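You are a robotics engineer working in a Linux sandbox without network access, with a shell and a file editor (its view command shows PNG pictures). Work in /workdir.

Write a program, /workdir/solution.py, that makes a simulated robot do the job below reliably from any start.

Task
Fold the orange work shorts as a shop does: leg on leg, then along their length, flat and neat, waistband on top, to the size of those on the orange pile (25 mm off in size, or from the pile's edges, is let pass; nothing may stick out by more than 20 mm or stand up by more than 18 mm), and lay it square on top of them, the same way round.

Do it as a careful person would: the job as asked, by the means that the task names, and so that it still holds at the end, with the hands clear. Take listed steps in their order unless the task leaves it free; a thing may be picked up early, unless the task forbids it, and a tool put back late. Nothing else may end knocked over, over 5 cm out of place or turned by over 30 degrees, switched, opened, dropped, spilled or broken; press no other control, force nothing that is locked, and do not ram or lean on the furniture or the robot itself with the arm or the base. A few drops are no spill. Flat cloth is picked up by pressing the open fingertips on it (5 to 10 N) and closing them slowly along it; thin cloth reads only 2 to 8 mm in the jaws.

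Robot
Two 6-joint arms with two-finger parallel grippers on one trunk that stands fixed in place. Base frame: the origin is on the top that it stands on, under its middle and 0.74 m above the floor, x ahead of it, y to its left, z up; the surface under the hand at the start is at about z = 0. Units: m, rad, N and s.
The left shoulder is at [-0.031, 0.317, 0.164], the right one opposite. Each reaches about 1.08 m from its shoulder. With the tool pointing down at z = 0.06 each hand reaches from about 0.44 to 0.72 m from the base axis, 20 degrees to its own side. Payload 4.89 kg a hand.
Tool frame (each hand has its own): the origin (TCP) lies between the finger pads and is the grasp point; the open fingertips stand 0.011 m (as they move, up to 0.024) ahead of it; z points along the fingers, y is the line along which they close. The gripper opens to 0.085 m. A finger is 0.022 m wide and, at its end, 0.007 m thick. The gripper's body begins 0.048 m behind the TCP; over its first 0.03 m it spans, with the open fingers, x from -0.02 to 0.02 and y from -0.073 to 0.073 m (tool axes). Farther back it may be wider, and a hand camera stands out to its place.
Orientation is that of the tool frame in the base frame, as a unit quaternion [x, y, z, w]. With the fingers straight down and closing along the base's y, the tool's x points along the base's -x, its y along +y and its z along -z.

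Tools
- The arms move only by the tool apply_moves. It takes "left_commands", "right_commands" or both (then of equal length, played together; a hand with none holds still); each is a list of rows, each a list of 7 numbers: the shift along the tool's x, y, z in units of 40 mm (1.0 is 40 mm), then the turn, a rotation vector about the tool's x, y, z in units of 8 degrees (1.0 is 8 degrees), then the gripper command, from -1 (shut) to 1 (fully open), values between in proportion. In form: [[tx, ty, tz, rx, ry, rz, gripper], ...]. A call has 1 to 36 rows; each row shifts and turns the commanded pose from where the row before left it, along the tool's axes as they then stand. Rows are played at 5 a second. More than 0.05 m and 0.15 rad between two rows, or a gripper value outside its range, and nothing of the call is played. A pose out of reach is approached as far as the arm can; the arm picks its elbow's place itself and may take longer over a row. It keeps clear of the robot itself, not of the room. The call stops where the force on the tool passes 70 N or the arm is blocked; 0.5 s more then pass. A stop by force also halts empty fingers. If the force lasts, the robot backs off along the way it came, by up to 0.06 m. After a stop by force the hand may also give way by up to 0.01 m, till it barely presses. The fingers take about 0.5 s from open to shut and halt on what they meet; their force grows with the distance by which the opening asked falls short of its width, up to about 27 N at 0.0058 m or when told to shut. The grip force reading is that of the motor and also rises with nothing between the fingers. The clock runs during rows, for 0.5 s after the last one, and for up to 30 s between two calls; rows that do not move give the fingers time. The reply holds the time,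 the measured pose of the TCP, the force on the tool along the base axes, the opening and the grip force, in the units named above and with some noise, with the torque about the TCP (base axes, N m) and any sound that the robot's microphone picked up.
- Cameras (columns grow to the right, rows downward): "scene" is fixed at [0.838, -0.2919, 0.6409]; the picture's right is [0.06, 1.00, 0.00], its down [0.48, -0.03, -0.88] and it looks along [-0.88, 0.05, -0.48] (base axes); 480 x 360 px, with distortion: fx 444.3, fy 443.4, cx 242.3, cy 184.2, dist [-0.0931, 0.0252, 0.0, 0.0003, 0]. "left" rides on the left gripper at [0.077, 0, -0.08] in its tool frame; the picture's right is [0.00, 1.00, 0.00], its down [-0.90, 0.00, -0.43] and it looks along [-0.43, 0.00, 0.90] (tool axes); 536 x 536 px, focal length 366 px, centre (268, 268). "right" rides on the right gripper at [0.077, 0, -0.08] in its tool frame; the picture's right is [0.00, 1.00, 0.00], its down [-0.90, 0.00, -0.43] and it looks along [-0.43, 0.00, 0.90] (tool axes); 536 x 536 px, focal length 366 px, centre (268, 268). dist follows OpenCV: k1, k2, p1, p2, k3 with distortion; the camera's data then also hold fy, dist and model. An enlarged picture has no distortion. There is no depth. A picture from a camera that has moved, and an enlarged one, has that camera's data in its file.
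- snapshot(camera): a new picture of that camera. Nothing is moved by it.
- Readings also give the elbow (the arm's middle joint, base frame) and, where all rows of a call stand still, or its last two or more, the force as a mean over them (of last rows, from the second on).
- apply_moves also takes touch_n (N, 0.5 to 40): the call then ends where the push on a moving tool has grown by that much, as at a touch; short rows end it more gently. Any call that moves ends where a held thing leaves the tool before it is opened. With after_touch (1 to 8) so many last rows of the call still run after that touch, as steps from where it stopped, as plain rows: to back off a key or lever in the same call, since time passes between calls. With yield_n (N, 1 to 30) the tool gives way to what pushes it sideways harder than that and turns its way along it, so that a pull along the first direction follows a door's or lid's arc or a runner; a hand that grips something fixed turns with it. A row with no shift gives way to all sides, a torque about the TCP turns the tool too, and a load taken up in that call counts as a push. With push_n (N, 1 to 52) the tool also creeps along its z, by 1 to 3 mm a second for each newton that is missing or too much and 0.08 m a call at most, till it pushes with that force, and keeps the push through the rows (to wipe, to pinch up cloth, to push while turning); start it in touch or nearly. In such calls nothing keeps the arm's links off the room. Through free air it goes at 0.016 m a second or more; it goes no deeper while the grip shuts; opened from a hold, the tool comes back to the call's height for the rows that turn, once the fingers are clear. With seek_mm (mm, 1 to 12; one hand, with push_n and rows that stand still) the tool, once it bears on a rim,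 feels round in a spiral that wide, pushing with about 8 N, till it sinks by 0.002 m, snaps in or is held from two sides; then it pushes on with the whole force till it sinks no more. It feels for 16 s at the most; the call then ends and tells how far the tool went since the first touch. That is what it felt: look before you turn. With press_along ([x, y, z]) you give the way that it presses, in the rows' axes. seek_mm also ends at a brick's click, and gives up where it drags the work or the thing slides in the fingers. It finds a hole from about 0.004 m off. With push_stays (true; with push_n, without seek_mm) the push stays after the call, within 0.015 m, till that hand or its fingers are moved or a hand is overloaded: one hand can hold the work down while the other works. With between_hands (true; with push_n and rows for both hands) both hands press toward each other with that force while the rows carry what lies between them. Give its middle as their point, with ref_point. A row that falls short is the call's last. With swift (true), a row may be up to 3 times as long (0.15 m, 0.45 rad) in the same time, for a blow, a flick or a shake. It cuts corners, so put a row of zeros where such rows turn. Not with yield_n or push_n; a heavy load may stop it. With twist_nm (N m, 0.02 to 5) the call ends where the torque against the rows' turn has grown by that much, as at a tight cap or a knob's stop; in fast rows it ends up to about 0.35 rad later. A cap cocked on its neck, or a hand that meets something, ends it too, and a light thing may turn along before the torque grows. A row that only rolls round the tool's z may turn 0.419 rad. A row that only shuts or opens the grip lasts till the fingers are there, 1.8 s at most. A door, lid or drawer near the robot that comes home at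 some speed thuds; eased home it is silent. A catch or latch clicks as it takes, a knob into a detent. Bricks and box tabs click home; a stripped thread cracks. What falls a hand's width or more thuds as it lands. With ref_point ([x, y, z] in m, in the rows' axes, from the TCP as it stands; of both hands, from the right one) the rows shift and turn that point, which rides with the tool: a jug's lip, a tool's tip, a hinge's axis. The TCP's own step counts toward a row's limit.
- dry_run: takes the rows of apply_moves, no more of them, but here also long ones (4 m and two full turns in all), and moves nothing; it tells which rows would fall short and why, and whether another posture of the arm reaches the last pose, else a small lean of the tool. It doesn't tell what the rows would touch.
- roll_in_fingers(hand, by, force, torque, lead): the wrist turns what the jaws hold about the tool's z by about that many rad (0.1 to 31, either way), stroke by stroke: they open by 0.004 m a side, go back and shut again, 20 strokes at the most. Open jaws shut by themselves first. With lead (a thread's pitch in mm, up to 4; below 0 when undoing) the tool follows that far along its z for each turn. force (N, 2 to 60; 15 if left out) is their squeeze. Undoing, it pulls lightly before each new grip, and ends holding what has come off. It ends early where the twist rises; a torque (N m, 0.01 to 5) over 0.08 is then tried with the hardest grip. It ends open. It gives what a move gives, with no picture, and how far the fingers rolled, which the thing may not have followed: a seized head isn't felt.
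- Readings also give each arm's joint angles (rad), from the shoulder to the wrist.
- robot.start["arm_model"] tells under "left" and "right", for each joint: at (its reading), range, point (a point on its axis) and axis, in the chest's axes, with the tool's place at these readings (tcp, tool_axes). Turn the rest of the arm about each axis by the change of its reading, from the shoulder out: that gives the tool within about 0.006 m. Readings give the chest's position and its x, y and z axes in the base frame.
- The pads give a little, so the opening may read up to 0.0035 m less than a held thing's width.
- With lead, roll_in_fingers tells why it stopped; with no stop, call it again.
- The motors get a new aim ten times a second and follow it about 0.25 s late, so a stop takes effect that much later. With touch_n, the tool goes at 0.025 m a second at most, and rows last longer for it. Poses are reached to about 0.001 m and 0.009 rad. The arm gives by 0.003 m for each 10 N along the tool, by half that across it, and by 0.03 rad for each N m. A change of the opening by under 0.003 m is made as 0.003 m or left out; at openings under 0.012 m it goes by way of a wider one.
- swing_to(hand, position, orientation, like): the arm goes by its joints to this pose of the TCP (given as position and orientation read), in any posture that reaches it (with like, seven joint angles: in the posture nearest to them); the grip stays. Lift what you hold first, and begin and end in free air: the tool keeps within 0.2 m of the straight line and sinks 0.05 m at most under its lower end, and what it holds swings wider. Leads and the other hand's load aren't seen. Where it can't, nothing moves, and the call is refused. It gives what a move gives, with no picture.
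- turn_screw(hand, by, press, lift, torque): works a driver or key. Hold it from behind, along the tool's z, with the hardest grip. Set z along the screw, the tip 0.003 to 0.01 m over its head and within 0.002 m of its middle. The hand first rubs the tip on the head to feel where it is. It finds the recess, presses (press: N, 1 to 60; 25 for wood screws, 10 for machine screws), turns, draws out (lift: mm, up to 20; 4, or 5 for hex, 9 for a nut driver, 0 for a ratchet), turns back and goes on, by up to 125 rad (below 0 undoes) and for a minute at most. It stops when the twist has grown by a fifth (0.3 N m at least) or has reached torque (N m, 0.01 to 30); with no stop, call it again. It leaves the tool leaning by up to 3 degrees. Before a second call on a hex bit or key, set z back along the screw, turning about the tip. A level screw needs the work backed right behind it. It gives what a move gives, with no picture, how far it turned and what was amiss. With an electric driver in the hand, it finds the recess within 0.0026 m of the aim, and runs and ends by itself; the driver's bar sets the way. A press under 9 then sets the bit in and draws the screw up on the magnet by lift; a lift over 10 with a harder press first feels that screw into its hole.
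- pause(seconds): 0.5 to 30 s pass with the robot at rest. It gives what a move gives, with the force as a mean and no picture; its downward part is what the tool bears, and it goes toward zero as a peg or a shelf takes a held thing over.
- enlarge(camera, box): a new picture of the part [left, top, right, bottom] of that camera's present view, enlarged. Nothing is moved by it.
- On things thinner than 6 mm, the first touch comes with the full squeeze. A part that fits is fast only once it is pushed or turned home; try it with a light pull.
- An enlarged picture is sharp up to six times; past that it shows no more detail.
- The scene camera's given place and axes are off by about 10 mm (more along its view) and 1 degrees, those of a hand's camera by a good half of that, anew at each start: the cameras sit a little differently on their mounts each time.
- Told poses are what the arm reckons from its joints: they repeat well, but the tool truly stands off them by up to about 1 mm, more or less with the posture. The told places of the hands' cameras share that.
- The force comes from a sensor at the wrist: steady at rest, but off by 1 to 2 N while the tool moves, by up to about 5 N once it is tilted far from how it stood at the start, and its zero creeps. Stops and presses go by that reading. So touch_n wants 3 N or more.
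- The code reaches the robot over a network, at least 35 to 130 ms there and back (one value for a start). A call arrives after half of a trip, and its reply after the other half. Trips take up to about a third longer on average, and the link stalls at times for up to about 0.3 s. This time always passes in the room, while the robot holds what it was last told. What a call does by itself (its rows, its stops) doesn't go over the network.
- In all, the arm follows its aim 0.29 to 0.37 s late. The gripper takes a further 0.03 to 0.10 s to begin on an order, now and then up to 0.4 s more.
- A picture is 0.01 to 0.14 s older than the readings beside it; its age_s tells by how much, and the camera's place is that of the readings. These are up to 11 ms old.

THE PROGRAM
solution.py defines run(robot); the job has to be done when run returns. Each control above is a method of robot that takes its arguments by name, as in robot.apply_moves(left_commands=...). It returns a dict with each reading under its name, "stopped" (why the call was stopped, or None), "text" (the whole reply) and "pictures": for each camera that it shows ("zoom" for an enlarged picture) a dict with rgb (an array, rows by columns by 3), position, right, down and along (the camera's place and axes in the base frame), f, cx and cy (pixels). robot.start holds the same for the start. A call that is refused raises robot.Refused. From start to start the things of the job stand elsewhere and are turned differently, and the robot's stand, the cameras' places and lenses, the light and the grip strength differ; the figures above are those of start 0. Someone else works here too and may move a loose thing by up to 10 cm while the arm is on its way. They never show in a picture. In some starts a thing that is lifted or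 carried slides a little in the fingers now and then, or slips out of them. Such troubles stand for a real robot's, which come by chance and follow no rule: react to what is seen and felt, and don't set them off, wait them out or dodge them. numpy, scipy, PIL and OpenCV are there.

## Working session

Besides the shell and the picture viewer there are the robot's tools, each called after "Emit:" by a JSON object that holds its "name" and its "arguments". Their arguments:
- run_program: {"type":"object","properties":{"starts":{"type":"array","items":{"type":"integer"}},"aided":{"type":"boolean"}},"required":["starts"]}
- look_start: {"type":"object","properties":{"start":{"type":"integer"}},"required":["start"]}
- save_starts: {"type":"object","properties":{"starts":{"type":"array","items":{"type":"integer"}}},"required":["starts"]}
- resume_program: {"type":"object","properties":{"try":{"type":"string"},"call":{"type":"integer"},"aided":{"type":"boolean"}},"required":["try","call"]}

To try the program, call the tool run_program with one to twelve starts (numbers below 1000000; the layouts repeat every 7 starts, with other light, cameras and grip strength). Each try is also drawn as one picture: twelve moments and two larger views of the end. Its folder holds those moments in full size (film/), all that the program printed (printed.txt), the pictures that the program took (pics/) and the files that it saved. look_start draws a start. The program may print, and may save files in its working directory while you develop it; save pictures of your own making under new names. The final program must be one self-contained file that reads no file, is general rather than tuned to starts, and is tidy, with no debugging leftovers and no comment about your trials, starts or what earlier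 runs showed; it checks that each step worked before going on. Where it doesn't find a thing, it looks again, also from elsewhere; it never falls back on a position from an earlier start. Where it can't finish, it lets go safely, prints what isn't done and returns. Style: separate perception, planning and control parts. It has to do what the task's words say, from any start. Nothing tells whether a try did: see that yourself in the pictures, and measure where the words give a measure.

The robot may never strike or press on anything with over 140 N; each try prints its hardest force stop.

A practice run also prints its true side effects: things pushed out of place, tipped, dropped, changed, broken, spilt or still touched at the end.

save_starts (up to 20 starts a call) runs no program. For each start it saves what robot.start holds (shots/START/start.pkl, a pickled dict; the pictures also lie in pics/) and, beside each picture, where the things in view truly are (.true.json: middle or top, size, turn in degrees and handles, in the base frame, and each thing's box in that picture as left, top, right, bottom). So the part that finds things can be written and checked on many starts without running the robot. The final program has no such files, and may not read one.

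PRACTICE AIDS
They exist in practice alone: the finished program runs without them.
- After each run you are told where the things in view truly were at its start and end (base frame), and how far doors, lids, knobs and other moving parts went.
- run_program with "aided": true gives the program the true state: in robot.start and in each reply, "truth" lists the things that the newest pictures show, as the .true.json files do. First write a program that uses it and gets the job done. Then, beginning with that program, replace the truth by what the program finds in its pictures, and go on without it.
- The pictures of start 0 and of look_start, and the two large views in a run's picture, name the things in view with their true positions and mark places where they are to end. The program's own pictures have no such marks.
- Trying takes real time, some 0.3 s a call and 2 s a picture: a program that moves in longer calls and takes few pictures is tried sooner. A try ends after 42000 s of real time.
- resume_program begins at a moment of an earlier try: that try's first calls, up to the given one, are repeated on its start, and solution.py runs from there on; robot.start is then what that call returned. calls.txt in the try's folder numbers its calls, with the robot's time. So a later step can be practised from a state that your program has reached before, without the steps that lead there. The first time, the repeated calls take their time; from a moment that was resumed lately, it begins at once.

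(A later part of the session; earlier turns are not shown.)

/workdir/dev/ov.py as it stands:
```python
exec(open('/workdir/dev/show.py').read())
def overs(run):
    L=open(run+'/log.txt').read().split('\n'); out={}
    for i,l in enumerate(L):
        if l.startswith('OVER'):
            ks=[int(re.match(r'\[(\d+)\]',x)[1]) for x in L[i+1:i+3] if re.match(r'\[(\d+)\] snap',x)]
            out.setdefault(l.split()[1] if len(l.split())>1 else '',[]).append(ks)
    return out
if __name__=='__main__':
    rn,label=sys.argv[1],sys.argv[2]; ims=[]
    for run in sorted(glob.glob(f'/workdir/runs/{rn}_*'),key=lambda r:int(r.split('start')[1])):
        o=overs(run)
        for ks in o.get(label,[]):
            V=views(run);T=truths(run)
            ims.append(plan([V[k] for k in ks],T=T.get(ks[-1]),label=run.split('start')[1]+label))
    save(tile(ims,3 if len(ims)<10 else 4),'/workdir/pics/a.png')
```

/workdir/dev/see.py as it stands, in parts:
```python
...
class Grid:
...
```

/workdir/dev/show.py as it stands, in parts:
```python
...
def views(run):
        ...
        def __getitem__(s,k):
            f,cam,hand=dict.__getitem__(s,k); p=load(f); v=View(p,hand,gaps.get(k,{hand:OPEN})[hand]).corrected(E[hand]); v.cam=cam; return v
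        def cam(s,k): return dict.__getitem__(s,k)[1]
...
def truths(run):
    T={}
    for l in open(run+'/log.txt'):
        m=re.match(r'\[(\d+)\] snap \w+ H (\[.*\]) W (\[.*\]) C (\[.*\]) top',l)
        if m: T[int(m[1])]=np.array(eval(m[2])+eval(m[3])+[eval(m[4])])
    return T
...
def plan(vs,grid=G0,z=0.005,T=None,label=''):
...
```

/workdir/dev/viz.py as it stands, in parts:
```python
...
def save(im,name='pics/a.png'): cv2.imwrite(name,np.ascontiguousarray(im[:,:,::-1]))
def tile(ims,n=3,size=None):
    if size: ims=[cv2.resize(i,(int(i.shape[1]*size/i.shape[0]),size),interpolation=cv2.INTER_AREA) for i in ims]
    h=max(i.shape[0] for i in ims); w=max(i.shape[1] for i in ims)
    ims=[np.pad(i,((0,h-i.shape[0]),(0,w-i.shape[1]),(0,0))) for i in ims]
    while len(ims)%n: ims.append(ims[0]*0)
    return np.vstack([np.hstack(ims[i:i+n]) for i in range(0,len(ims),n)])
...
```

View /workdir/runs/015_start63/film.png

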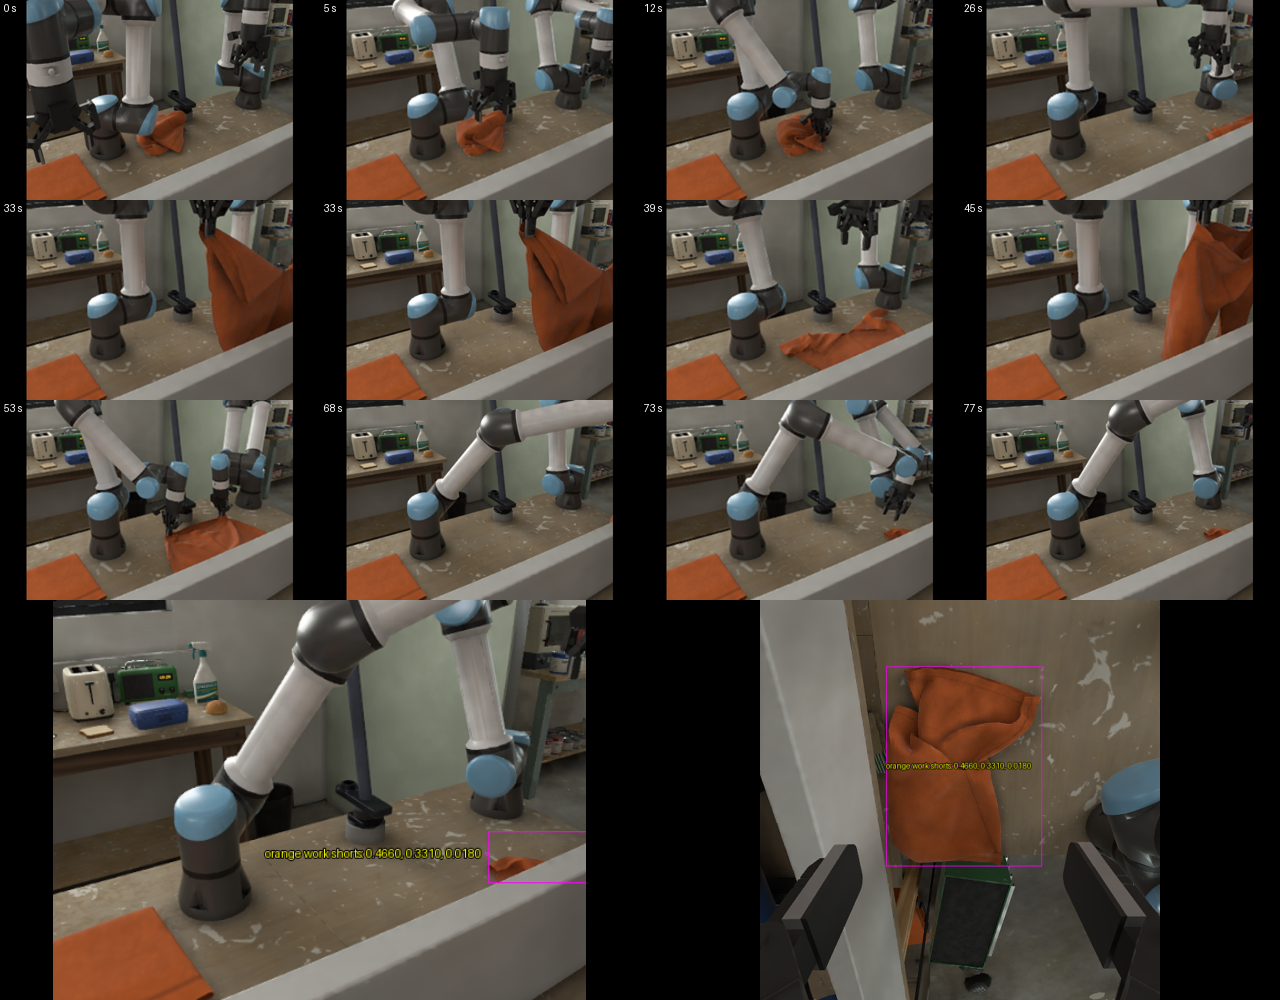

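```bash
cd /workdir; cat dev/show.py; ls runs/015_start63/pics | head -80; for s in 60 61 62 63 64 65 67 68 69 70 71; do echo == $s k=$((s%12)) bite $((s%2)) rel $(((s%12)/2%2)); grep -E '^\[(24|30|32|35)\]' runs/015_start$s/log.txt | cut -c1-200; done
```

```text
import sys,glob,re; sys.path.insert(0,'/workdir/dev')
import os
if os.path.exists('/workdir/pics/a.png'): os.remove('/workdir/pics/a.png')
from viz import load,save,tile
import pickle,os,json
for f in ('head','move','see'): exec(open(f'/workdir/dev/{f}.py').read())
def views(run):
    try: E=pickle.load(open(run+'/errors.pkl','rb'))
    except Exception: E={h:np.zeros(6) for h in HANDS}
    out={}; hand='right'; gaps={}; g={h:OPEN for h in HANDS}
    for l in open(run+'/log.txt'):
        m=re.match(r'\[(\d+)\] t=.*?g([\d.]+) \|.*?g([\d.]+)',l)
        if m: g=dict(left=float(m[2])/1000,right=float(m[3])/1000)
        m=re.match(r'\[(\d+)\] snap',l)
        if m: gaps[int(m[1])]=g
    calls=[int(l.split()[0]) for l in open(run+'/calls.txt') if l.split()[-1] in('snapshot','enlarge')]
    calls=iter(calls)
    for f in sorted(glob.glob(run+'/pics/*.png'),key=lambda f:int(os.path.basename(f).split('_')[0])):
        k,cam=os.path.basename(f)[:-4].split('_'); k=int(k)
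        if k==0: continue
        k=next(calls)
        if cam=='scene': out[k]=(f,cam,'right'); continue
        out[k]=(f,cam,hand:=(cam if cam!='zoom' else hand))
    class L(dict):
        def __getitem__(s,k):
            f,cam,hand=dict.__getitem__(s,k); p=load(f); v=View(p,hand,gaps.get(k,{hand:OPEN})[hand]).corrected(E[hand]); v.cam=cam; return v
        def cam(s,k): return dict.__getitem__(s,k)[1]
    return L(out)
def truths(run):
    T={}
    for l in open(run+'/log.txt'):
        m=re.match(r'\[(\d+)\] snap \w+ H (\[.*\]) W (\[.*\]) C (\[.*\]) top',l)
        if m: T[int(m[1])]=np.array(eval(m[2])+eval(m[3])+[eval(m[4])])
    return T
G0=Grid(0.05,0.6,-0.42,0.42,0.002)
def plan(vs,grid=G0,z=0.005,T=None,label=''):
    acc=0;W=0
    for v in vs:
        d=np.hypot(grid.x-v.origin[0],grid.y-v.origin[1]); w=(grid.sample(v,(v.clear() if v.cam!='zoom' else np.ones((536,536),np.uint8))*255,z)==255)*np.exp(-d*40)*(v.f/366)**4+1e-30
        acc=acc+grid.sample(v,v.rgb,z)*w[...,None]; W=W+w
    im=np.ascontiguousarray((acc/W[...,None]).astype(np.uint8))
    for x in np.arange(-0.2,0.7,0.1):
        for y in np.arange(-1,0.7,0.1): cv2.circle(im,tuple(grid.cells((x,y)).round().astype(int)),1,(0,255,255) if abs(y)>0.01 else (255,255,255),-1)
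    if T is not None:
        for p,n in zip(T,('H0','H1','W2','W3','C')):
            c=tuple(grid.cells(p).round().astype(int)); cv2.circle(im,c,2,(0,255,0),-1); cv2.putText(im,n+(f' {p[2]*100:.0f}' if p[2]>0.025 else ''),(c[0]+4,c[1]),0,0.4,(0,255,0),1)
    cv2.putText(im,label,(3,12),0,0.45,(255,255,0),1); return im
000_left.json
000_left.png
000_right.json
000_right.png
000_scene.json
000_scene.png
003_left.json
003_left.png
004_right.json
004_right.png
007_left.json
007_left.png
008_right.json
008_right.png
010_left.json
010_left.png
011_right.json
011_right.png
015_left.json
015_left.png
020_right.json
020_right.png
024_scene.json
024_scene.png
028_left.json
028_left.png
029_right.json
029_right.png
035_left.json
035_left.png
036_right.json
036_right.png
040_left.json
040_left.png
041_right.json
041_right.png
043_left.json
043_left.png
044_right.json
044_right.png
048_left.json
048_left.png
049_right.json
049_right.png
050_scene.json
050_scene.png
054_left.json
054_left.png
055_right.json
055_right.png
057_left.json
057_left.png
058_right.json
058_right.png
059_zoom.json
059_zoom.png
060_zoom.json
060_zoom.png
061_zoom.json
061_zoom.png
062_zoom.json
062_zoom.png
063_zoom.json
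063_zoom.png
064_zoom.json
064_zoom.png
065_zoom.json
065_zoom.png
066_zoom.json
066_zoom.png
== 60 k=0 bite 0 rel 0
[24] t=42.9 (15 rows 4.8s, real 93) | l [0.448 0.129 0.027] F[-2.4, -2.5, 11.3] g8.0 | r [ 0.443 -0.185  0.027] F[-1.7, -0.4, 8.3] g9.9  
[30] t=54.3 (14 rows 4.5s, real 113) | l [0.118 0.153 0.045] F[0.9, -0.1, -0.2] g2.9 | r [ 0.121 -0.164  0.043] F[0.4, -0.4, -0.2] g9.6  
[32] snap left H [[0.507, -0.239, 0.001], [0.486, 0.244, 0.001]] W [[0.109, 0.167, 0.012], [0.127, -0.179, 0.087]] C [0.095, 0.001, 0.02] top 0.089
[35] snap left H [[0.507, -0.239, 0.001], [0.471, 0.244, 0.001]] W [[0.097, 0.12, 0.011], [0.161, -0.227, 0.021]] C [0.111, -0.048, 0.011] top 0.043
== 61 k=1 bite 1 rel 0
[24] t=42.6 (14 rows 4.1s, real 54) | l [0.431 0.144 0.027] F[-2.4, 0.2, 9.0] g4.1 | r [ 0.44  -0.169  0.027] F[-2.5, -1.2, 8.4] g9.2  
[30] t=52.9 (14 rows 3.9s, real 76) | l [0.122 0.152 0.043] F[0.9, -1.3, 0.4] g3.7 | r [ 0.119 -0.164  0.043] F[0.4, 0.8, 0.2] g9.2  
[32] snap left H [[0.498, -0.214, 0.001], [0.502, 0.268, 0.002]] W [[0.116, 0.17, 0.029], [0.117, -0.179, 0.026]] C [0.102, -0.001, 0.012] top 0.04
[35] snap left H [[0.498, -0.214, 0.001], [0.502, 0.268, 0.002]] W [[0.116, 0.17, 0.029], [0.117, -0.179, 0.026]] C [0.101, -0.001, 0.012] top 0.04
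== 62 k=2 bite 0 rel 1
[24] t=42.9 (15 rows 4.1s, real 70) | l [0.447 0.125 0.027] F[-2.3, 0.8, 8.0] g8.4 | r [ 0.429 -0.187  0.027] F[-1.4, -0.9, 7.2] g3.6  
[30] t=52.9 (14 rows 3.6s, real 93) | l [0.117 0.155 0.044] F[0.6, -0.4, 0.4] g2.7 | r [ 0.119 -0.16   0.044] F[1.0, -0.6, 0.3] g3.6  
[32] snap left H [[0.533, -0.274, 0.002], [0.505, 0.243, 0.001]] W [[0.168, 0.168, 0.099], [0.092, -0.182, 0.019]] C [0.117, -0.009, 0.041] top 0.099
[35] snap left H [[0.521, -0.285, 0.002], [0.505, 0.244, 0.001]] W [[0.245, 0.213, 0.029], [0.101, -0.119, 0.019]] C [0.157, 0.051, 0.013] top 0.046
== 63 k=3 bite 1 rel 1
[24] t=42.8 (15 rows 4.0s, real 63) | l [0.46  0.165 0.027] F[-2.1, 0.0, 12.1] g9.1 | r [ 0.471 -0.139  0.027] F[-2.1, -1.1, 8.3] g8.1  
[30] t=52.9 (14 rows 3.6s, real 80) | l [0.119 0.152 0.044] F[0.7, 0.1, 0.0] g9.1 | r [ 0.121 -0.16   0.042] F[0.6, 0.7, 0.5] g6.0  
[32] snap left H [[0.481, -0.198, 0.002], [0.51, 0.274, 0.005]] W [[0.16, 0.165, 0.09], [0.175, -0.165, 0.083]] C [0.126, -0.006, 0.043] top 0.09
[35] snap left H [[0.47, -0.197, 0.002], [0.51, 0.274, 0.005]] W [[0.197, 0.224, 0.023], [0.117, -0.111, 0.028]] C [0.131, 0.047, 0.012] top 0.04
== 64 k=4 bite 0 rel 0
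[24] t=43.5 (14 rows 3.9s, real 65) | l [0.415 0.129 0.027] F[-3.5, 0.8, 13.4] g8.3 | r [ 0.414 -0.188  0.027] F[-0.9, -0.4, 7.8] g5.6  
[30] t=53.6 (14 rows 3.6s, real 94) | l [0.12  0.16  0.043] F[-0.2, -0.1, 0.3] g2.9 | r [ 0.119 -0.168  0.043] F[1.1, 0.2, 0.5] g3.2  
[32] snap left H [[0.553, -0.296, 0.011], [0.542, 0.257, 0.001]] W [[0.114, 0.182, 0.029], [0.111, -0.179, 0.021]] C [0.092, 0.002, 0.014] top 0.032
[35] snap left H [[0.553, -0.296, 0.011], [0.542, 0.257, 0.001]] W [[0.114, 0.182, 0.029], [0.111, -0.179, 0.021]] C [0.092, 0.002, 0.014] top 0.032
== 65 k=5 bite 1 rel 0
[24] t=40.8 (15 rows 4.0s, real 63) | l [0.458 0.17  0.027] F[-1.4, 0.9, 9.9] g9.6 | r [ 0.488 -0.137  0.027] F[-1.2, -0.9, 9.7] g6.9  
[30] t=50.7 (14 rows 3.8s, real 73) | l [0.119 0.149 0.044] F[1.3, -0.5, 0.4] g8.9 | r [ 0.119 -0.16   0.044] F[-0.1, 0.1, 0.4] g2.0  
[32] snap left H [[0.517, -0.274, 0.001], [0.581, 0.279, 0.002]] W [[0.111, 0.174, 0.022], [0.114, -0.17, 0.032]] C [0.098, -0.011, 0.008] top 0.035
[35] snap left H [[0.517, -0.274, 0.001], [0.581, 0.279, 0.002]] W [[0.111, 0.174, 0.022], [0.114, -0.17, 0.032]] C [0.098, -0.011, 0.008] top 0.035
== 67 k=7 bite 1 rel 1
[24] t=42.0 (15 rows 4.1s, real 61) | l [0.444 0.167 0.027] F[-2.7, -0.1, 7.9] g9.7 | r [ 0.46  -0.146  0.028] F[0.2, 0.0, 11.7] g3.1  
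[30] t=52.0 (14 rows 3.6s, real 75) | l [0.12  0.153 0.043] F[0.6, -1.2, -0.6] g9.4 | r [ 0.122 -0.163  0.042] F[0.4, 0.7, 1.2] g3.1  
[32] snap left H [[0.499, -0.218, 0.001], [0.552, 0.264, 0.002]] W [[0.136, 0.169, 0.021], [0.125, -0.162, 0.019]] C [0.103, -0.01, 0.01] top 0.042
[35] snap left H [[0.499, -0.218, 0.001], [0.552, 0.264, 0.002]] W [[0.136, 0.169, 0.021], [0.125, -0.162, 0.019]] C [0.103, -0.01, 0.01] top 0.042
== 68 k=8 bite 0 rel 0
[24] t=46.2 (14 rows 4.8s, real 97) | l [0.421 0.102 0.028] F[-1.8, 0.7, 6.7] g3.3 | r [ 0.383 -0.213  0.027] F[0.2, -1.2, 6.5] g2.9  
[30] t=58.6 (14 rows 4.8s, real 132) | l [0.122 0.154 0.043] F[1.1, -1.0, 0.3] g3.3 | r [ 0.12  -0.165  0.044] F[0.3, 0.2, 0.2] g2.9  
[32] snap left H [[0.545, -0.239, 0.012], [0.535, 0.265, 0.002]] W [[0.105, 0.176, 0.021], [0.117, -0.182, 0.027]] C [0.09, -0.011, 0.015] top 0.039
[35] snap left H [[0.545, -0.239, 0.012], [0.535, 0.265, 0.002]] W [[0.105, 0.176, 0.021], [0.117, -0.182, 0.027]] C [0.09, -0.011, 0.015] top 0.039
== 69 k=9 bite 1 rel 0
[24] t=42.3 (14 rows 4.0s, real 55) | l [0.437 0.115 0.027] F[-2.1, -0.8, 8.3] g3.2 | r [ 0.401 -0.199  0.027] F[-0.6, 0.5, 10.4] g4.4  
[30] t=52.2 (14 rows 3.7s, real 74) | l [0.121 0.153 0.043] F[0.5, -2.0, -0.7] g3.2 | r [ 0.119 -0.162  0.044] F[1.0, 2.4, -0.1] g1.6  
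[32] snap left H [[0.508, -0.276, 0.007], [0.531, 0.276, 0.001]] W [[0.128, 0.169, 0.026], [0.134, -0.173, 0.018]] C [0.108, -0.003, 0.007] top 0.042
[35] snap left H [[0.508, -0.276, 0.007], [0.531, 0.276, 0.001]] W [[0.128, 0.169, 0.026], [0.134, -0.173, 0.018]] C [0.108, -0.003, 0.007] top 0.042
== 70 k=10 bite 0 rel 1
[24] t=44.4 (14 rows 4.7s, real 90) | l [0.445 0.136 0.027] F[-2.7, 0.4, 8.9] g2.9 | r [ 0.44  -0.178  0.027] F[-1.2, -0.1, 7.8] g3.2  
[30] t=54.6 (14 rows 3.8s, real 102) | l [0.119 0.155 0.043] F[0.2, -0.4, 0.1] g2.9 | r [ 0.121 -0.163  0.044] F[0.6, 0.3, 0.4] g3.2  
[32] snap left H [[0.531, -0.272, 0.003], [0.544, 0.237, 0.002]] W [[0.163, 0.171, 0.089], [0.087, -0.181, 0.021]] C [0.094, 0.0, 0.026] top 0.089
[35] snap left H [[0.519, -0.283, 0.003], [0.544, 0.237, 0.002]] W [[0.216, 0.219, 0.025], [0.092, -0.12, 0.02]] C [0.137, 0.054, 0.011] top 0.044
== 71 k=11 bite 1 rel 1
[24] t=45.3 (15 rows 4.3s, real 62) | l [0.466 0.149 0.027] F[-3.3, 0.8, 12.3] g8.4 | r [ 0.474 -0.161  0.027] F[-2.1, 1.8, 8.4] g2.4  
[30] t=55.7 (14 rows 3.8s, real 71) | l [0.12  0.157 0.043] F[0.5, -0.2, -0.4] g7.7 | r [ 0.121 -0.167  0.043] F[0.4, 0.3, 0.0] g1.9  
[32] snap left H [[0.526, -0.274, 0.001], [0.518, 0.257, 0.003]] W [[0.172, 0.169, 0.089], [0.168, -0.18, 0.099]] C [0.118, 0.0, 0.047] top 0.099
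[35] snap left H [[0.526, -0.274, 0.001], [0.49, 0.256, 0.004]] W [[0.111, 0.095, 0.031], [0.225, -0.142, 0.026]] C [0.148, -0.079, 0.007] top 0.06
```

```bash
cd /workdir; cat > dev/raw.py <<'E'
exec(open('/workdir/dev/ov.py').read().split("if __name__")[0])
# usage: raw.py run start:call,call ... [cols] [size]
rn=sys.argv[1]; ims=[]; cols=int(os.environ.get('C',4)); S=int(os.environ.get('S',400))
for a in sys.argv[2:]:
    s,ks=a.split(':'); V=views(f'/workdir/runs/{rn}_start{s}')
    for k in ks.split(','):
        f=dict.__getitem__(V,int(k))[0]; im=cv2.imread(f)[...,::-1]; im=cv2.resize(np.ascontiguousarray(im),(S,S*im.shape[0]//im.shape[1]),interpolation=cv2.INTER_AREA)
        o=np.zeros((S,S,3),np.uint8); o[:im.shape[0]]=im; cv2.putText(o,f'{s}:{k}',(3,14),0,0.5,(255,255,0),1); ims.append(o)
save(tile(ims,cols),'/workdir/pics/a.png')
E
python3 dev/raw.py 015 63:28,29,32,33 62:28,29,32,33 61:28,29,32,33
```

```text
(no output)
```

View /workdir/pics/a.png

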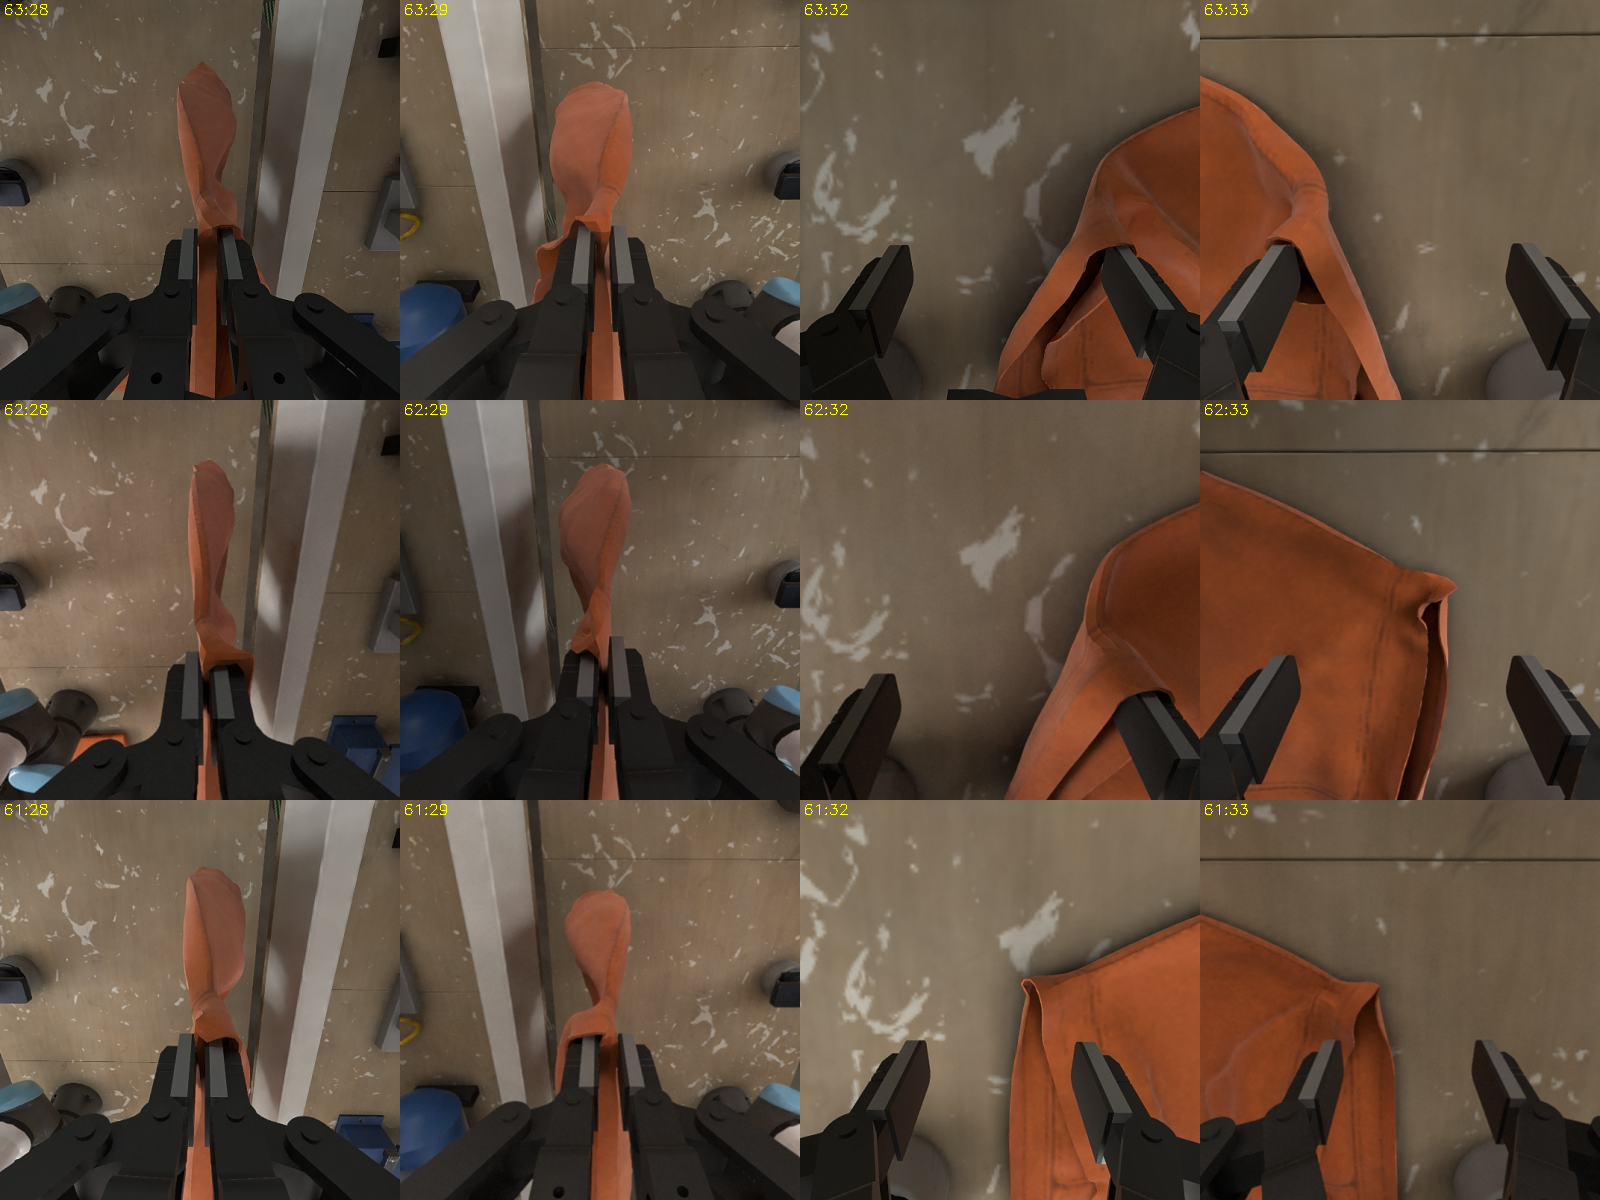

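```bash
cd /workdir; python3 dev/ov.py 015 flat; cp pics/a.png pics/b.png; cat > dev/ovg.py <<'E'
exec(open('/workdir/dev/ov.py').read().split("if __name__")[0])
rn,label=sys.argv[1],sys.argv[2]; g=Grid(*eval(sys.argv[3])); ims=[]
for run in sorted(glob.glob(f'/workdir/runs/{rn}_*'),key=lambda r:int(r.split('start')[1])):
    if len(sys.argv)>4 and run.split('start')[1] not in sys.argv[4:]: continue
    o=overs(run)
    for ks in o.get(label,[]):
        V=views(run);T=truths(run); vs=[V[k] for k in ks]; k=ks[-1]+1
        while k in V and V.cam(k)=='zoom': vs.append(V[k]); k+=1
        ims.append(plan(vs,g,float(os.environ.get('Z',0.005)),T=T.get(ks[-1]),label=run.split('start')[1]+label))
save(tile(ims,int(os.environ.get('C',4))),'/workdir/pics/a.png')
E
python3 dev/ovg.py 015 half "0.2,0.6,-0.02,0.62,0.0015"
```

```text
(no output)
```

View /workdir/pics/b.png

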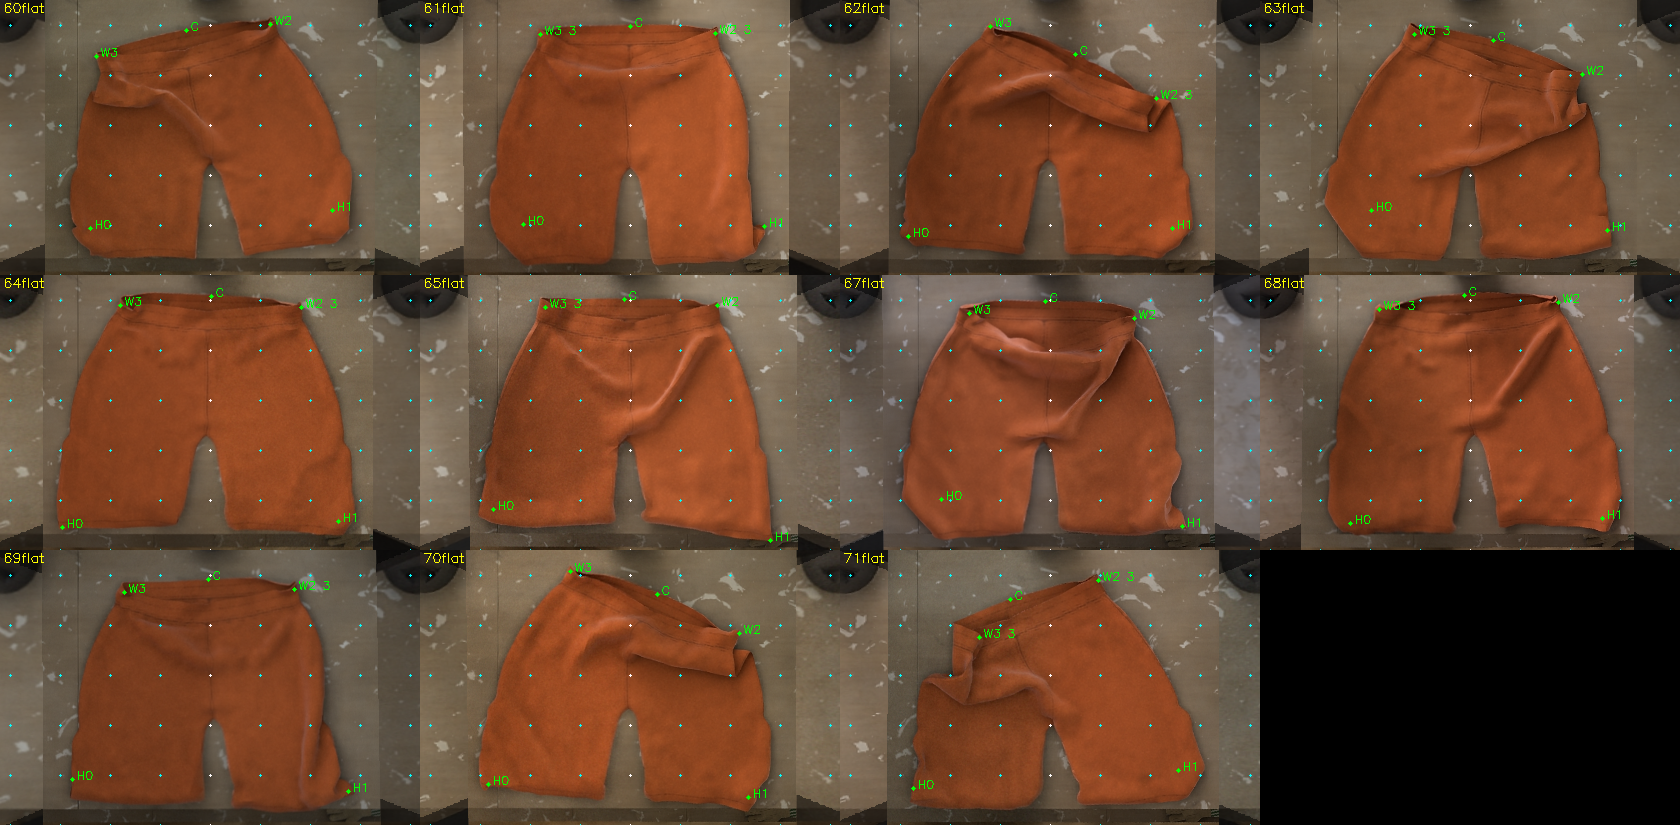

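View /workdir/pics/a.png

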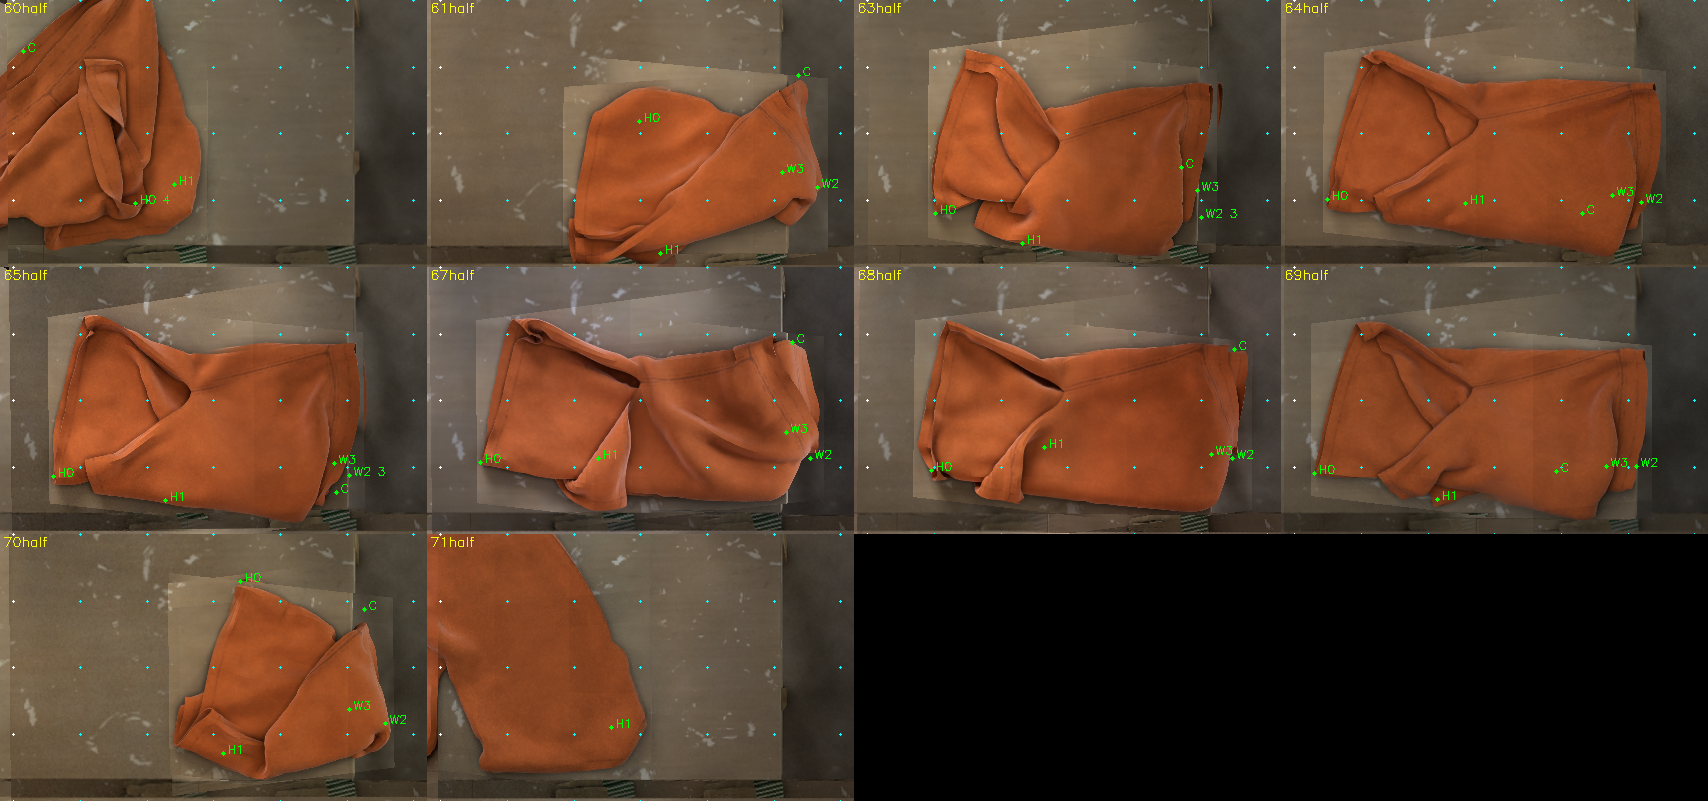

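```bash
cd /workdir; for s in 60 61 63 64 65 67 68 69 70 71; do echo == $s bite $(((s%12)/4%2)); grep -E '^\[(37|38|39|42|44)\]|FLAT' runs/015_start$s/log.txt | cut -c1-230; done; python3 dev/raw.py 015 64:39,40,44,45 68:39,40,44,45 65:39,40,44,45
```

```text
== 60 bite 0
FLAT 0.84 area 0.20904399999999998 top [ 0.111 -0.051] crotch [0.376 0.002] notch [ 0.53  -0.032] [0.528 0.064] 0.09602083107326247
[37] t=63.3 (24 rows 4.6s, real 63) | l [ 0.168 -0.041  0.025] F[-0.2, -0.1, 7.6] g55.7 | r [0.524 0.042 0.017] F[1.9, 0.7, 3.3] g85.1  right hand out of reach, approached as far as the arm can: row 18 (row 18: the arm would meet 
[38] t=64.8 (17 rows 1.5s, real 43) | l [ 0.17  -0.039  0.058] F[0.3, -0.2, 0.4] g0.0 | r [0.525 0.041 0.027] F[0.8, -2.2, 12.3] g38.4  right hand out of reach, approached as far as the arm can: row 1 (row 1: the arm would meet th
[39] snap left H [[0.554, -0.183, 0.001], [0.471, 0.244, 0.001]] W [[0.102, 0.117, 0.011], [0.159, -0.225, 0.022]] C [0.109, -0.048, 0.011] top 0.036
[42] t=70.3 (23 rows 5.5s, real 148) | l [0.336 0.508 0.042] F[0.4, 0.0, -0.4] g0.0 | r [0.291 0.145 0.04 ] F[0.7, -0.4, 0.4] g3.2  
[44] snap left H [[0.505, 0.183, 0.039], [0.476, 0.241, 0.001]] W [[0.178, 0.144, 0.011], [0.405, -0.118, 0.023]] C [0.277, 0.014, 0.011] top 0.063
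== 61 bite 0
FLAT 0.9 area 0.213276 top [ 0.101 -0.006] crotch [ 0.386 -0.004] notch [ 0.544 -0.044] [0.544 0.048] 0.09200000000000003
[37] t=63.9 (24 rows 6.3s, real 91) | l [ 0.159 -0.007  0.028] F[0.0, 0.7, 8.5] g6.5 | r [0.535 0.027 0.029] F[-2.2, -1.0, 9.5] g8.8  
[38] t=65.2 (17 rows 1.3s, real 34) | l [ 0.169 -0.004  0.183] F[0.3, -0.2, -1.5] g2.4 | r [0.552 0.025 0.18 ] F[-0.4, 0.4, 0.2] g0.0 stopped in row 4 (right hand): the held thing left the tool; the comma 
[39] snap left H [[0.459, -0.159, 0.001], [0.496, 0.266, 0.002]] W [[0.088, 0.062, 0.014], [0.099, -0.059, 0.015]] C [0.114, 0.0, 0.169] top 0.175
[42] t=70.6 (22 rows 5.4s, real 140) | l [0.335 0.509 0.042] F[1.7, -1.0, 1.2] g2.4 | r [0.29  0.128 0.042] F[-0.9, 0.1, 1.1] g0.0  
[44] snap left H [[0.381, 0.298, 0.001], [0.58, 0.33, -0.034]] W [[0.48, 0.563, -0.091], [0.459, 0.511, -0.088]] C [0.313, 0.535, -0.038] top 0.054
== 63 bite 0
FLAT 0.83 area 0.202064 top [0.132 0.05 ] crotch [ 0.382 -0.008] notch [ 0.538 -0.054] [0.526 0.028] 0.08287339742040267
[37] t=63.7 (24 rows 6.3s, real 111) | l [0.19  0.037 0.028] F[-1.6, 1.0, 9.9] g7.5 | r [0.523 0.006 0.028] F[1.4, -1.0, 6.2] g5.7  
[38] t=67.6 (16 rows 3.9s, real 102) | l [0.499 0.468 0.355] F[-0.7, 0.5, -0.6] g3.1 | r [0.501 0.131 0.333] F[-0.3, -0.1, -0.7] g2.1  
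[39] snap left H [[0.54, 0.101, 0.07], [0.562, 0.231, 0.003]] W [[0.497, 0.474, 0.14], [0.472, 0.468, 0.175]] C [0.451, 0.467, 0.045] top 0.35
[42] t=70.5 (10 rows 2.9s, real 86) | l [0.337 0.509 0.042] F[0.5, 1.5, 0.7] g3.1 | r [0.296 0.172 0.042] F[0.8, 0.0, 0.3] g2.1  
[44] snap left H [[0.519, 0.102, 0.007], [0.564, 0.232, 0.002]] W [[0.525, 0.501, 0.028], [0.485, 0.494, 0.013]] C [0.45, 0.471, 0.003] top 0.059
== 64 bite 1
FLAT 0.9 area 0.22785999999999998 top [0.089 0.   ] crotch [ 0.37  -0.006] notch [ 0.52 -0.06] [0.524 0.034] 0.09408506789071264
[37] t=64.7 (24 rows 6.5s, real 111) | l [ 0.147 -0.001  0.029] F[-1.5, 1.3, 11.6] g8.8 | r [0.517 0.02  0.029] F[-0.9, -2.0, 6.9] g5.1  
[38] t=69.2 (16 rows 4.5s, real 134) | l [0.501 0.47  0.35 ] F[-1.3, -1.6, -0.8] g3.2 | r [0.5   0.094 0.333] F[-0.1, 0.9, -0.7] g4.0  
[39] snap left H [[0.512, 0.042, 0.084], [0.5, 0.247, 0.001]] W [[0.507, 0.489, 0.156], [0.483, 0.464, 0.148]] C [0.504, 0.406, 0.014] top 0.345
[42] t=72.1 (10 rows 2.9s, real 82) | l [0.336 0.506 0.043] F[-1.0, 0.2, 0.7] g2.9 | r [0.291 0.138 0.043] F[0.9, 0.4, 0.5] g4.0  
[44] snap left H [[0.499, 0.049, 0.011], [0.504, 0.256, 0.001]] W [[0.503, 0.52, 0.018], [0.493, 0.477, 0.003]] C [0.519, 0.431, 0.003] top 0.052
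== 65 bite 1
FLAT 0.93 area 0.219912 top [ 0.097 -0.006] crotch [ 0.382 -0.004] notch [ 0.516 -0.04 ] [0.516 0.042] 0.08200000000000002
[37] t=61.4 (24 rows 6.3s, real 98) | l [ 0.158 -0.006  0.029] F[-0.3, -0.3, 14.0] g9.2 | r [0.51  0.026 0.028] F[-1.3, -1.7, 5.3] g5.3  
[38] t=65.5 (17 rows 4.1s, real 95) | l [0.501 0.467 0.355] F[0.1, -1.8, -1.0] g6.3 | r [0.5   0.108 0.334] F[-0.2, 0.5, -0.6] g2.3  
[39] snap left H [[0.506, 0.055, 0.071], [0.547, 0.223, 0.009]] W [[0.503, 0.47, 0.151], [0.478, 0.46, 0.165]] C [0.468, 0.467, 0.098] top 0.352
[42] t=68.4 (10 rows 2.9s, real 66) | l [0.336 0.508 0.042] F[0.6, -0.9, 0.8] g5.9 | r [0.294 0.153 0.042] F[0.3, 0.1, 0.8] g2.3  
[44] snap left H [[0.514, 0.059, 0.01], [0.55, 0.228, 0.001]] W [[0.512, 0.503, 0.032], [0.494, 0.481, 0.007]] C [0.538, 0.484, 0.019] top 0.05
== 67 bite 1
FLAT 0.72 area 0.213832 top [ 0.103 -0.011] crotch [ 0.384 -0.016] notch [ 0.536 -0.06 ] [0.532 0.03 ] 0.0900888450364417
[37] t=62.7 (24 rows 6.2s, real 96) | l [ 0.16  -0.01   0.028] F[-0.3, -1.9, 6.0] g2.3 | r [0.526 0.015 0.028] F[-0.9, -2.5, 10.2] g3.1  
[38] t=66.6 (16 rows 3.9s, real 101) | l [0.501 0.468 0.355] F[-1.6, -1.2, -3.2] g2.3 | r [0.5   0.098 0.333] F[-0.9, 0.7, -0.7] g3.1  
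[39] snap left H [[0.516, 0.054, 0.086], [0.487, 0.234, 0.005]] W [[0.496, 0.539, 0.171], [0.452, 0.493, 0.198]] C [0.5, 0.528, 0.344] top 0.352
[42] t=69.5 (10 rows 2.9s, real 79) | l [0.335 0.509 0.043] F[-1.0, -1.2, -1.9] g2.3 | r [0.291 0.141 0.043] F[1.2, -0.3, 1.2] g3.1  
[44] snap left H [[0.493, 0.06, 0.004], [0.487, 0.236, 0.004]] W [[0.487, 0.555, -0.049], [0.447, 0.519, -0.014]] C [0.313, 0.526, -0.05] top 0.056
== 68 bite 0
FLAT 0.86 area 0.22558799999999998 top [ 0.087 -0.006] crotch [0.368 0.008] notch [ 0.532 -0.056] [0.52  0.062] 0.11860860002546195
[37] t=70.2 (24 rows 6.7s, real 128) | l [ 0.145 -0.004  0.029] F[0.8, -2.4, 9.6] g6.4 | r [0.514 0.04  0.028] F[0.3, 0.0, 5.4] g2.4  
[38] t=74.5 (17 rows 4.3s, real 103) | l [0.502 0.466 0.355] F[0.0, -0.4, 1.4] g5.5 | r [0.5   0.091 0.334] F[-0.2, 0.5, -0.8] g2.4  
[39] snap left H [[0.521, 0.091, 0.088], [0.473, 0.263, 0.002]] W [[0.498, 0.552, 0.181], [0.452, 0.509, 0.175]] C [0.494, 0.521, 0.335] top 0.354
[42] t=77.6 (10 rows 3.1s, real 53) | l [0.336 0.509 0.043] F[1.7, 0.2, 2.3] g4.0 | r [0.292 0.135 0.041] F[0.3, -0.2, 0.2] g2.4  
[44] snap left H [[0.504, 0.096, 0.015], [0.47, 0.265, 0.002]] W [[0.487, 0.547, -0.065], [0.481, 0.516, -0.027]] C [0.323, 0.55, -0.032] top 0.052
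== 69 bite 0
FLAT 0.91 area 0.205816 top [ 0.11  -0.007] crotch [0.388 0.008] notch [ 0.52 -0.03] [0.542 0.05 ] 0.08296987405076618
[37] t=63.4 (24 rows 6.6s, real 100) | l [ 0.167 -0.005  0.029] F[-0.2, 2.0, 7.6] g8.5 | r [0.53  0.027 0.028] F[-0.7, 0.5, 6.9] g5.2  
[38] t=67.5 (17 rows 4.1s, real 97) | l [0.5   0.467 0.356] F[-1.0, -1.3, -1.8] g7.2 | r [0.5   0.101 0.333] F[-0.1, 1.1, -1.1] g3.2  
[39] snap left H [[0.512, 0.059, 0.067], [0.548, 0.212, 0.004]] W [[0.496, 0.477, 0.159], [0.481, 0.453, 0.153]] C [0.497, 0.386, 0.005] top 0.352
[42] t=70.4 (10 rows 2.9s, real 79) | l [0.335 0.509 0.043] F[0.3, -0.6, -0.5] g3.6 | r [0.291 0.144 0.043] F[0.8, 0.4, 0.0] g3.2  
[44] snap left H [[0.509, 0.029, 0.008], [0.548, 0.214, 0.002]] W [[0.499, 0.512, 0.021], [0.498, 0.468, 0.012]] C [0.506, 0.393, 0.003] top 0.057
== 70 bite 0
FLAT 0.64 area 0.200088 top [0.133 0.048] crotch [ 0.366 -0.002] notch [ 0.526 -0.052] [0.512 0.038] 0.09108238029388563
[37] t=65.4 (24 rows 6.1s, real 103) | l [0.189 0.036 0.029] F[-0.8, -2.3, 8.5] g6.0 | r [0.51  0.015 0.028] F[-0.3, 1.4, 8.4] g20.8  
[38] t=69.3 (16 rows 3.9s, real 119) | l [0.499 0.468 0.355] F[-1.0, -0.6, -0.6] g4.3 | r [0.5   0.146 0.331] F[-0.1, -0.9, 0.3] g0.0  
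[39] snap left H [[0.265, 0.332, 0.013], [0.528, 0.311, 0.01]] W [[0.53, 0.549, 0.182], [0.468, 0.521, 0.179]] C [0.501, 0.526, 0.344] top 0.353
[42] t=72.4 (10 rows 3.1s, real 63) | l [0.336 0.509 0.042] F[0.0, -0.1, 0.5] g4.3 | r [0.295 0.189 0.043] F[-0.5, -0.3, 0.1] g0.0  
[44] snap left H [[0.271, 0.34, 0.013], [0.529, 0.315, 0.003]] W [[0.484, 0.558, -0.129], [0.464, 0.504, -0.122]] C [0.313, 0.524, -0.077] top 0.047
== 71 bite 0
FLAT 0.75 area 0.193656 top [ 0.143 -0.054] crotch [0.4   0.002] notch [ 0.506 -0.022] [0.55  0.066] 0.09838699100999079
[37] t=63.7 (24 rows 3.2s, real 22) | l [ 0.197 -0.041  0.045] F[-1.6, 0.1, 1.1] g55.2 | r [ 0.513 -0.002  0.035] F[-0.6, -0.7, -0.4] g84.7  left hand out of reach, approached as far as the arm can: row 10 (row 10: the arm would m
[38] t=65.4 (18 rows 1.7s, real 29) | l [ 0.199 -0.042  0.067] F[-0.6, 0.0, 0.1] g0.0 | r [0.517 0.003 0.048] F[-0.4, -0.6, -1.4] g0.0  right hand out of reach, approached as far as the arm can: row 1 (row 1: the arm would meet th
[39] snap left H [[0.527, -0.274, 0.002], [0.49, 0.256, 0.004]] W [[0.111, 0.095, 0.031], [0.224, -0.141, 0.025]] C [0.147, -0.079, 0.007] top 0.062
[42] t=71.3 (23 rows 5.9s, real 25) | l [0.338 0.508 0.042] F[-0.1, 1.0, -1.0] g0.0 | r [0.294 0.163 0.043] F[0.1, 0.2, 0.3] g0.0  
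[44] snap left H [[0.527, -0.274, 0.002], [0.49, 0.256, 0.004]] W [[0.111, 0.095, 0.031], [0.224, -0.141, 0.025]] C [0.147, -0.079, 0.007] top 0.062
```

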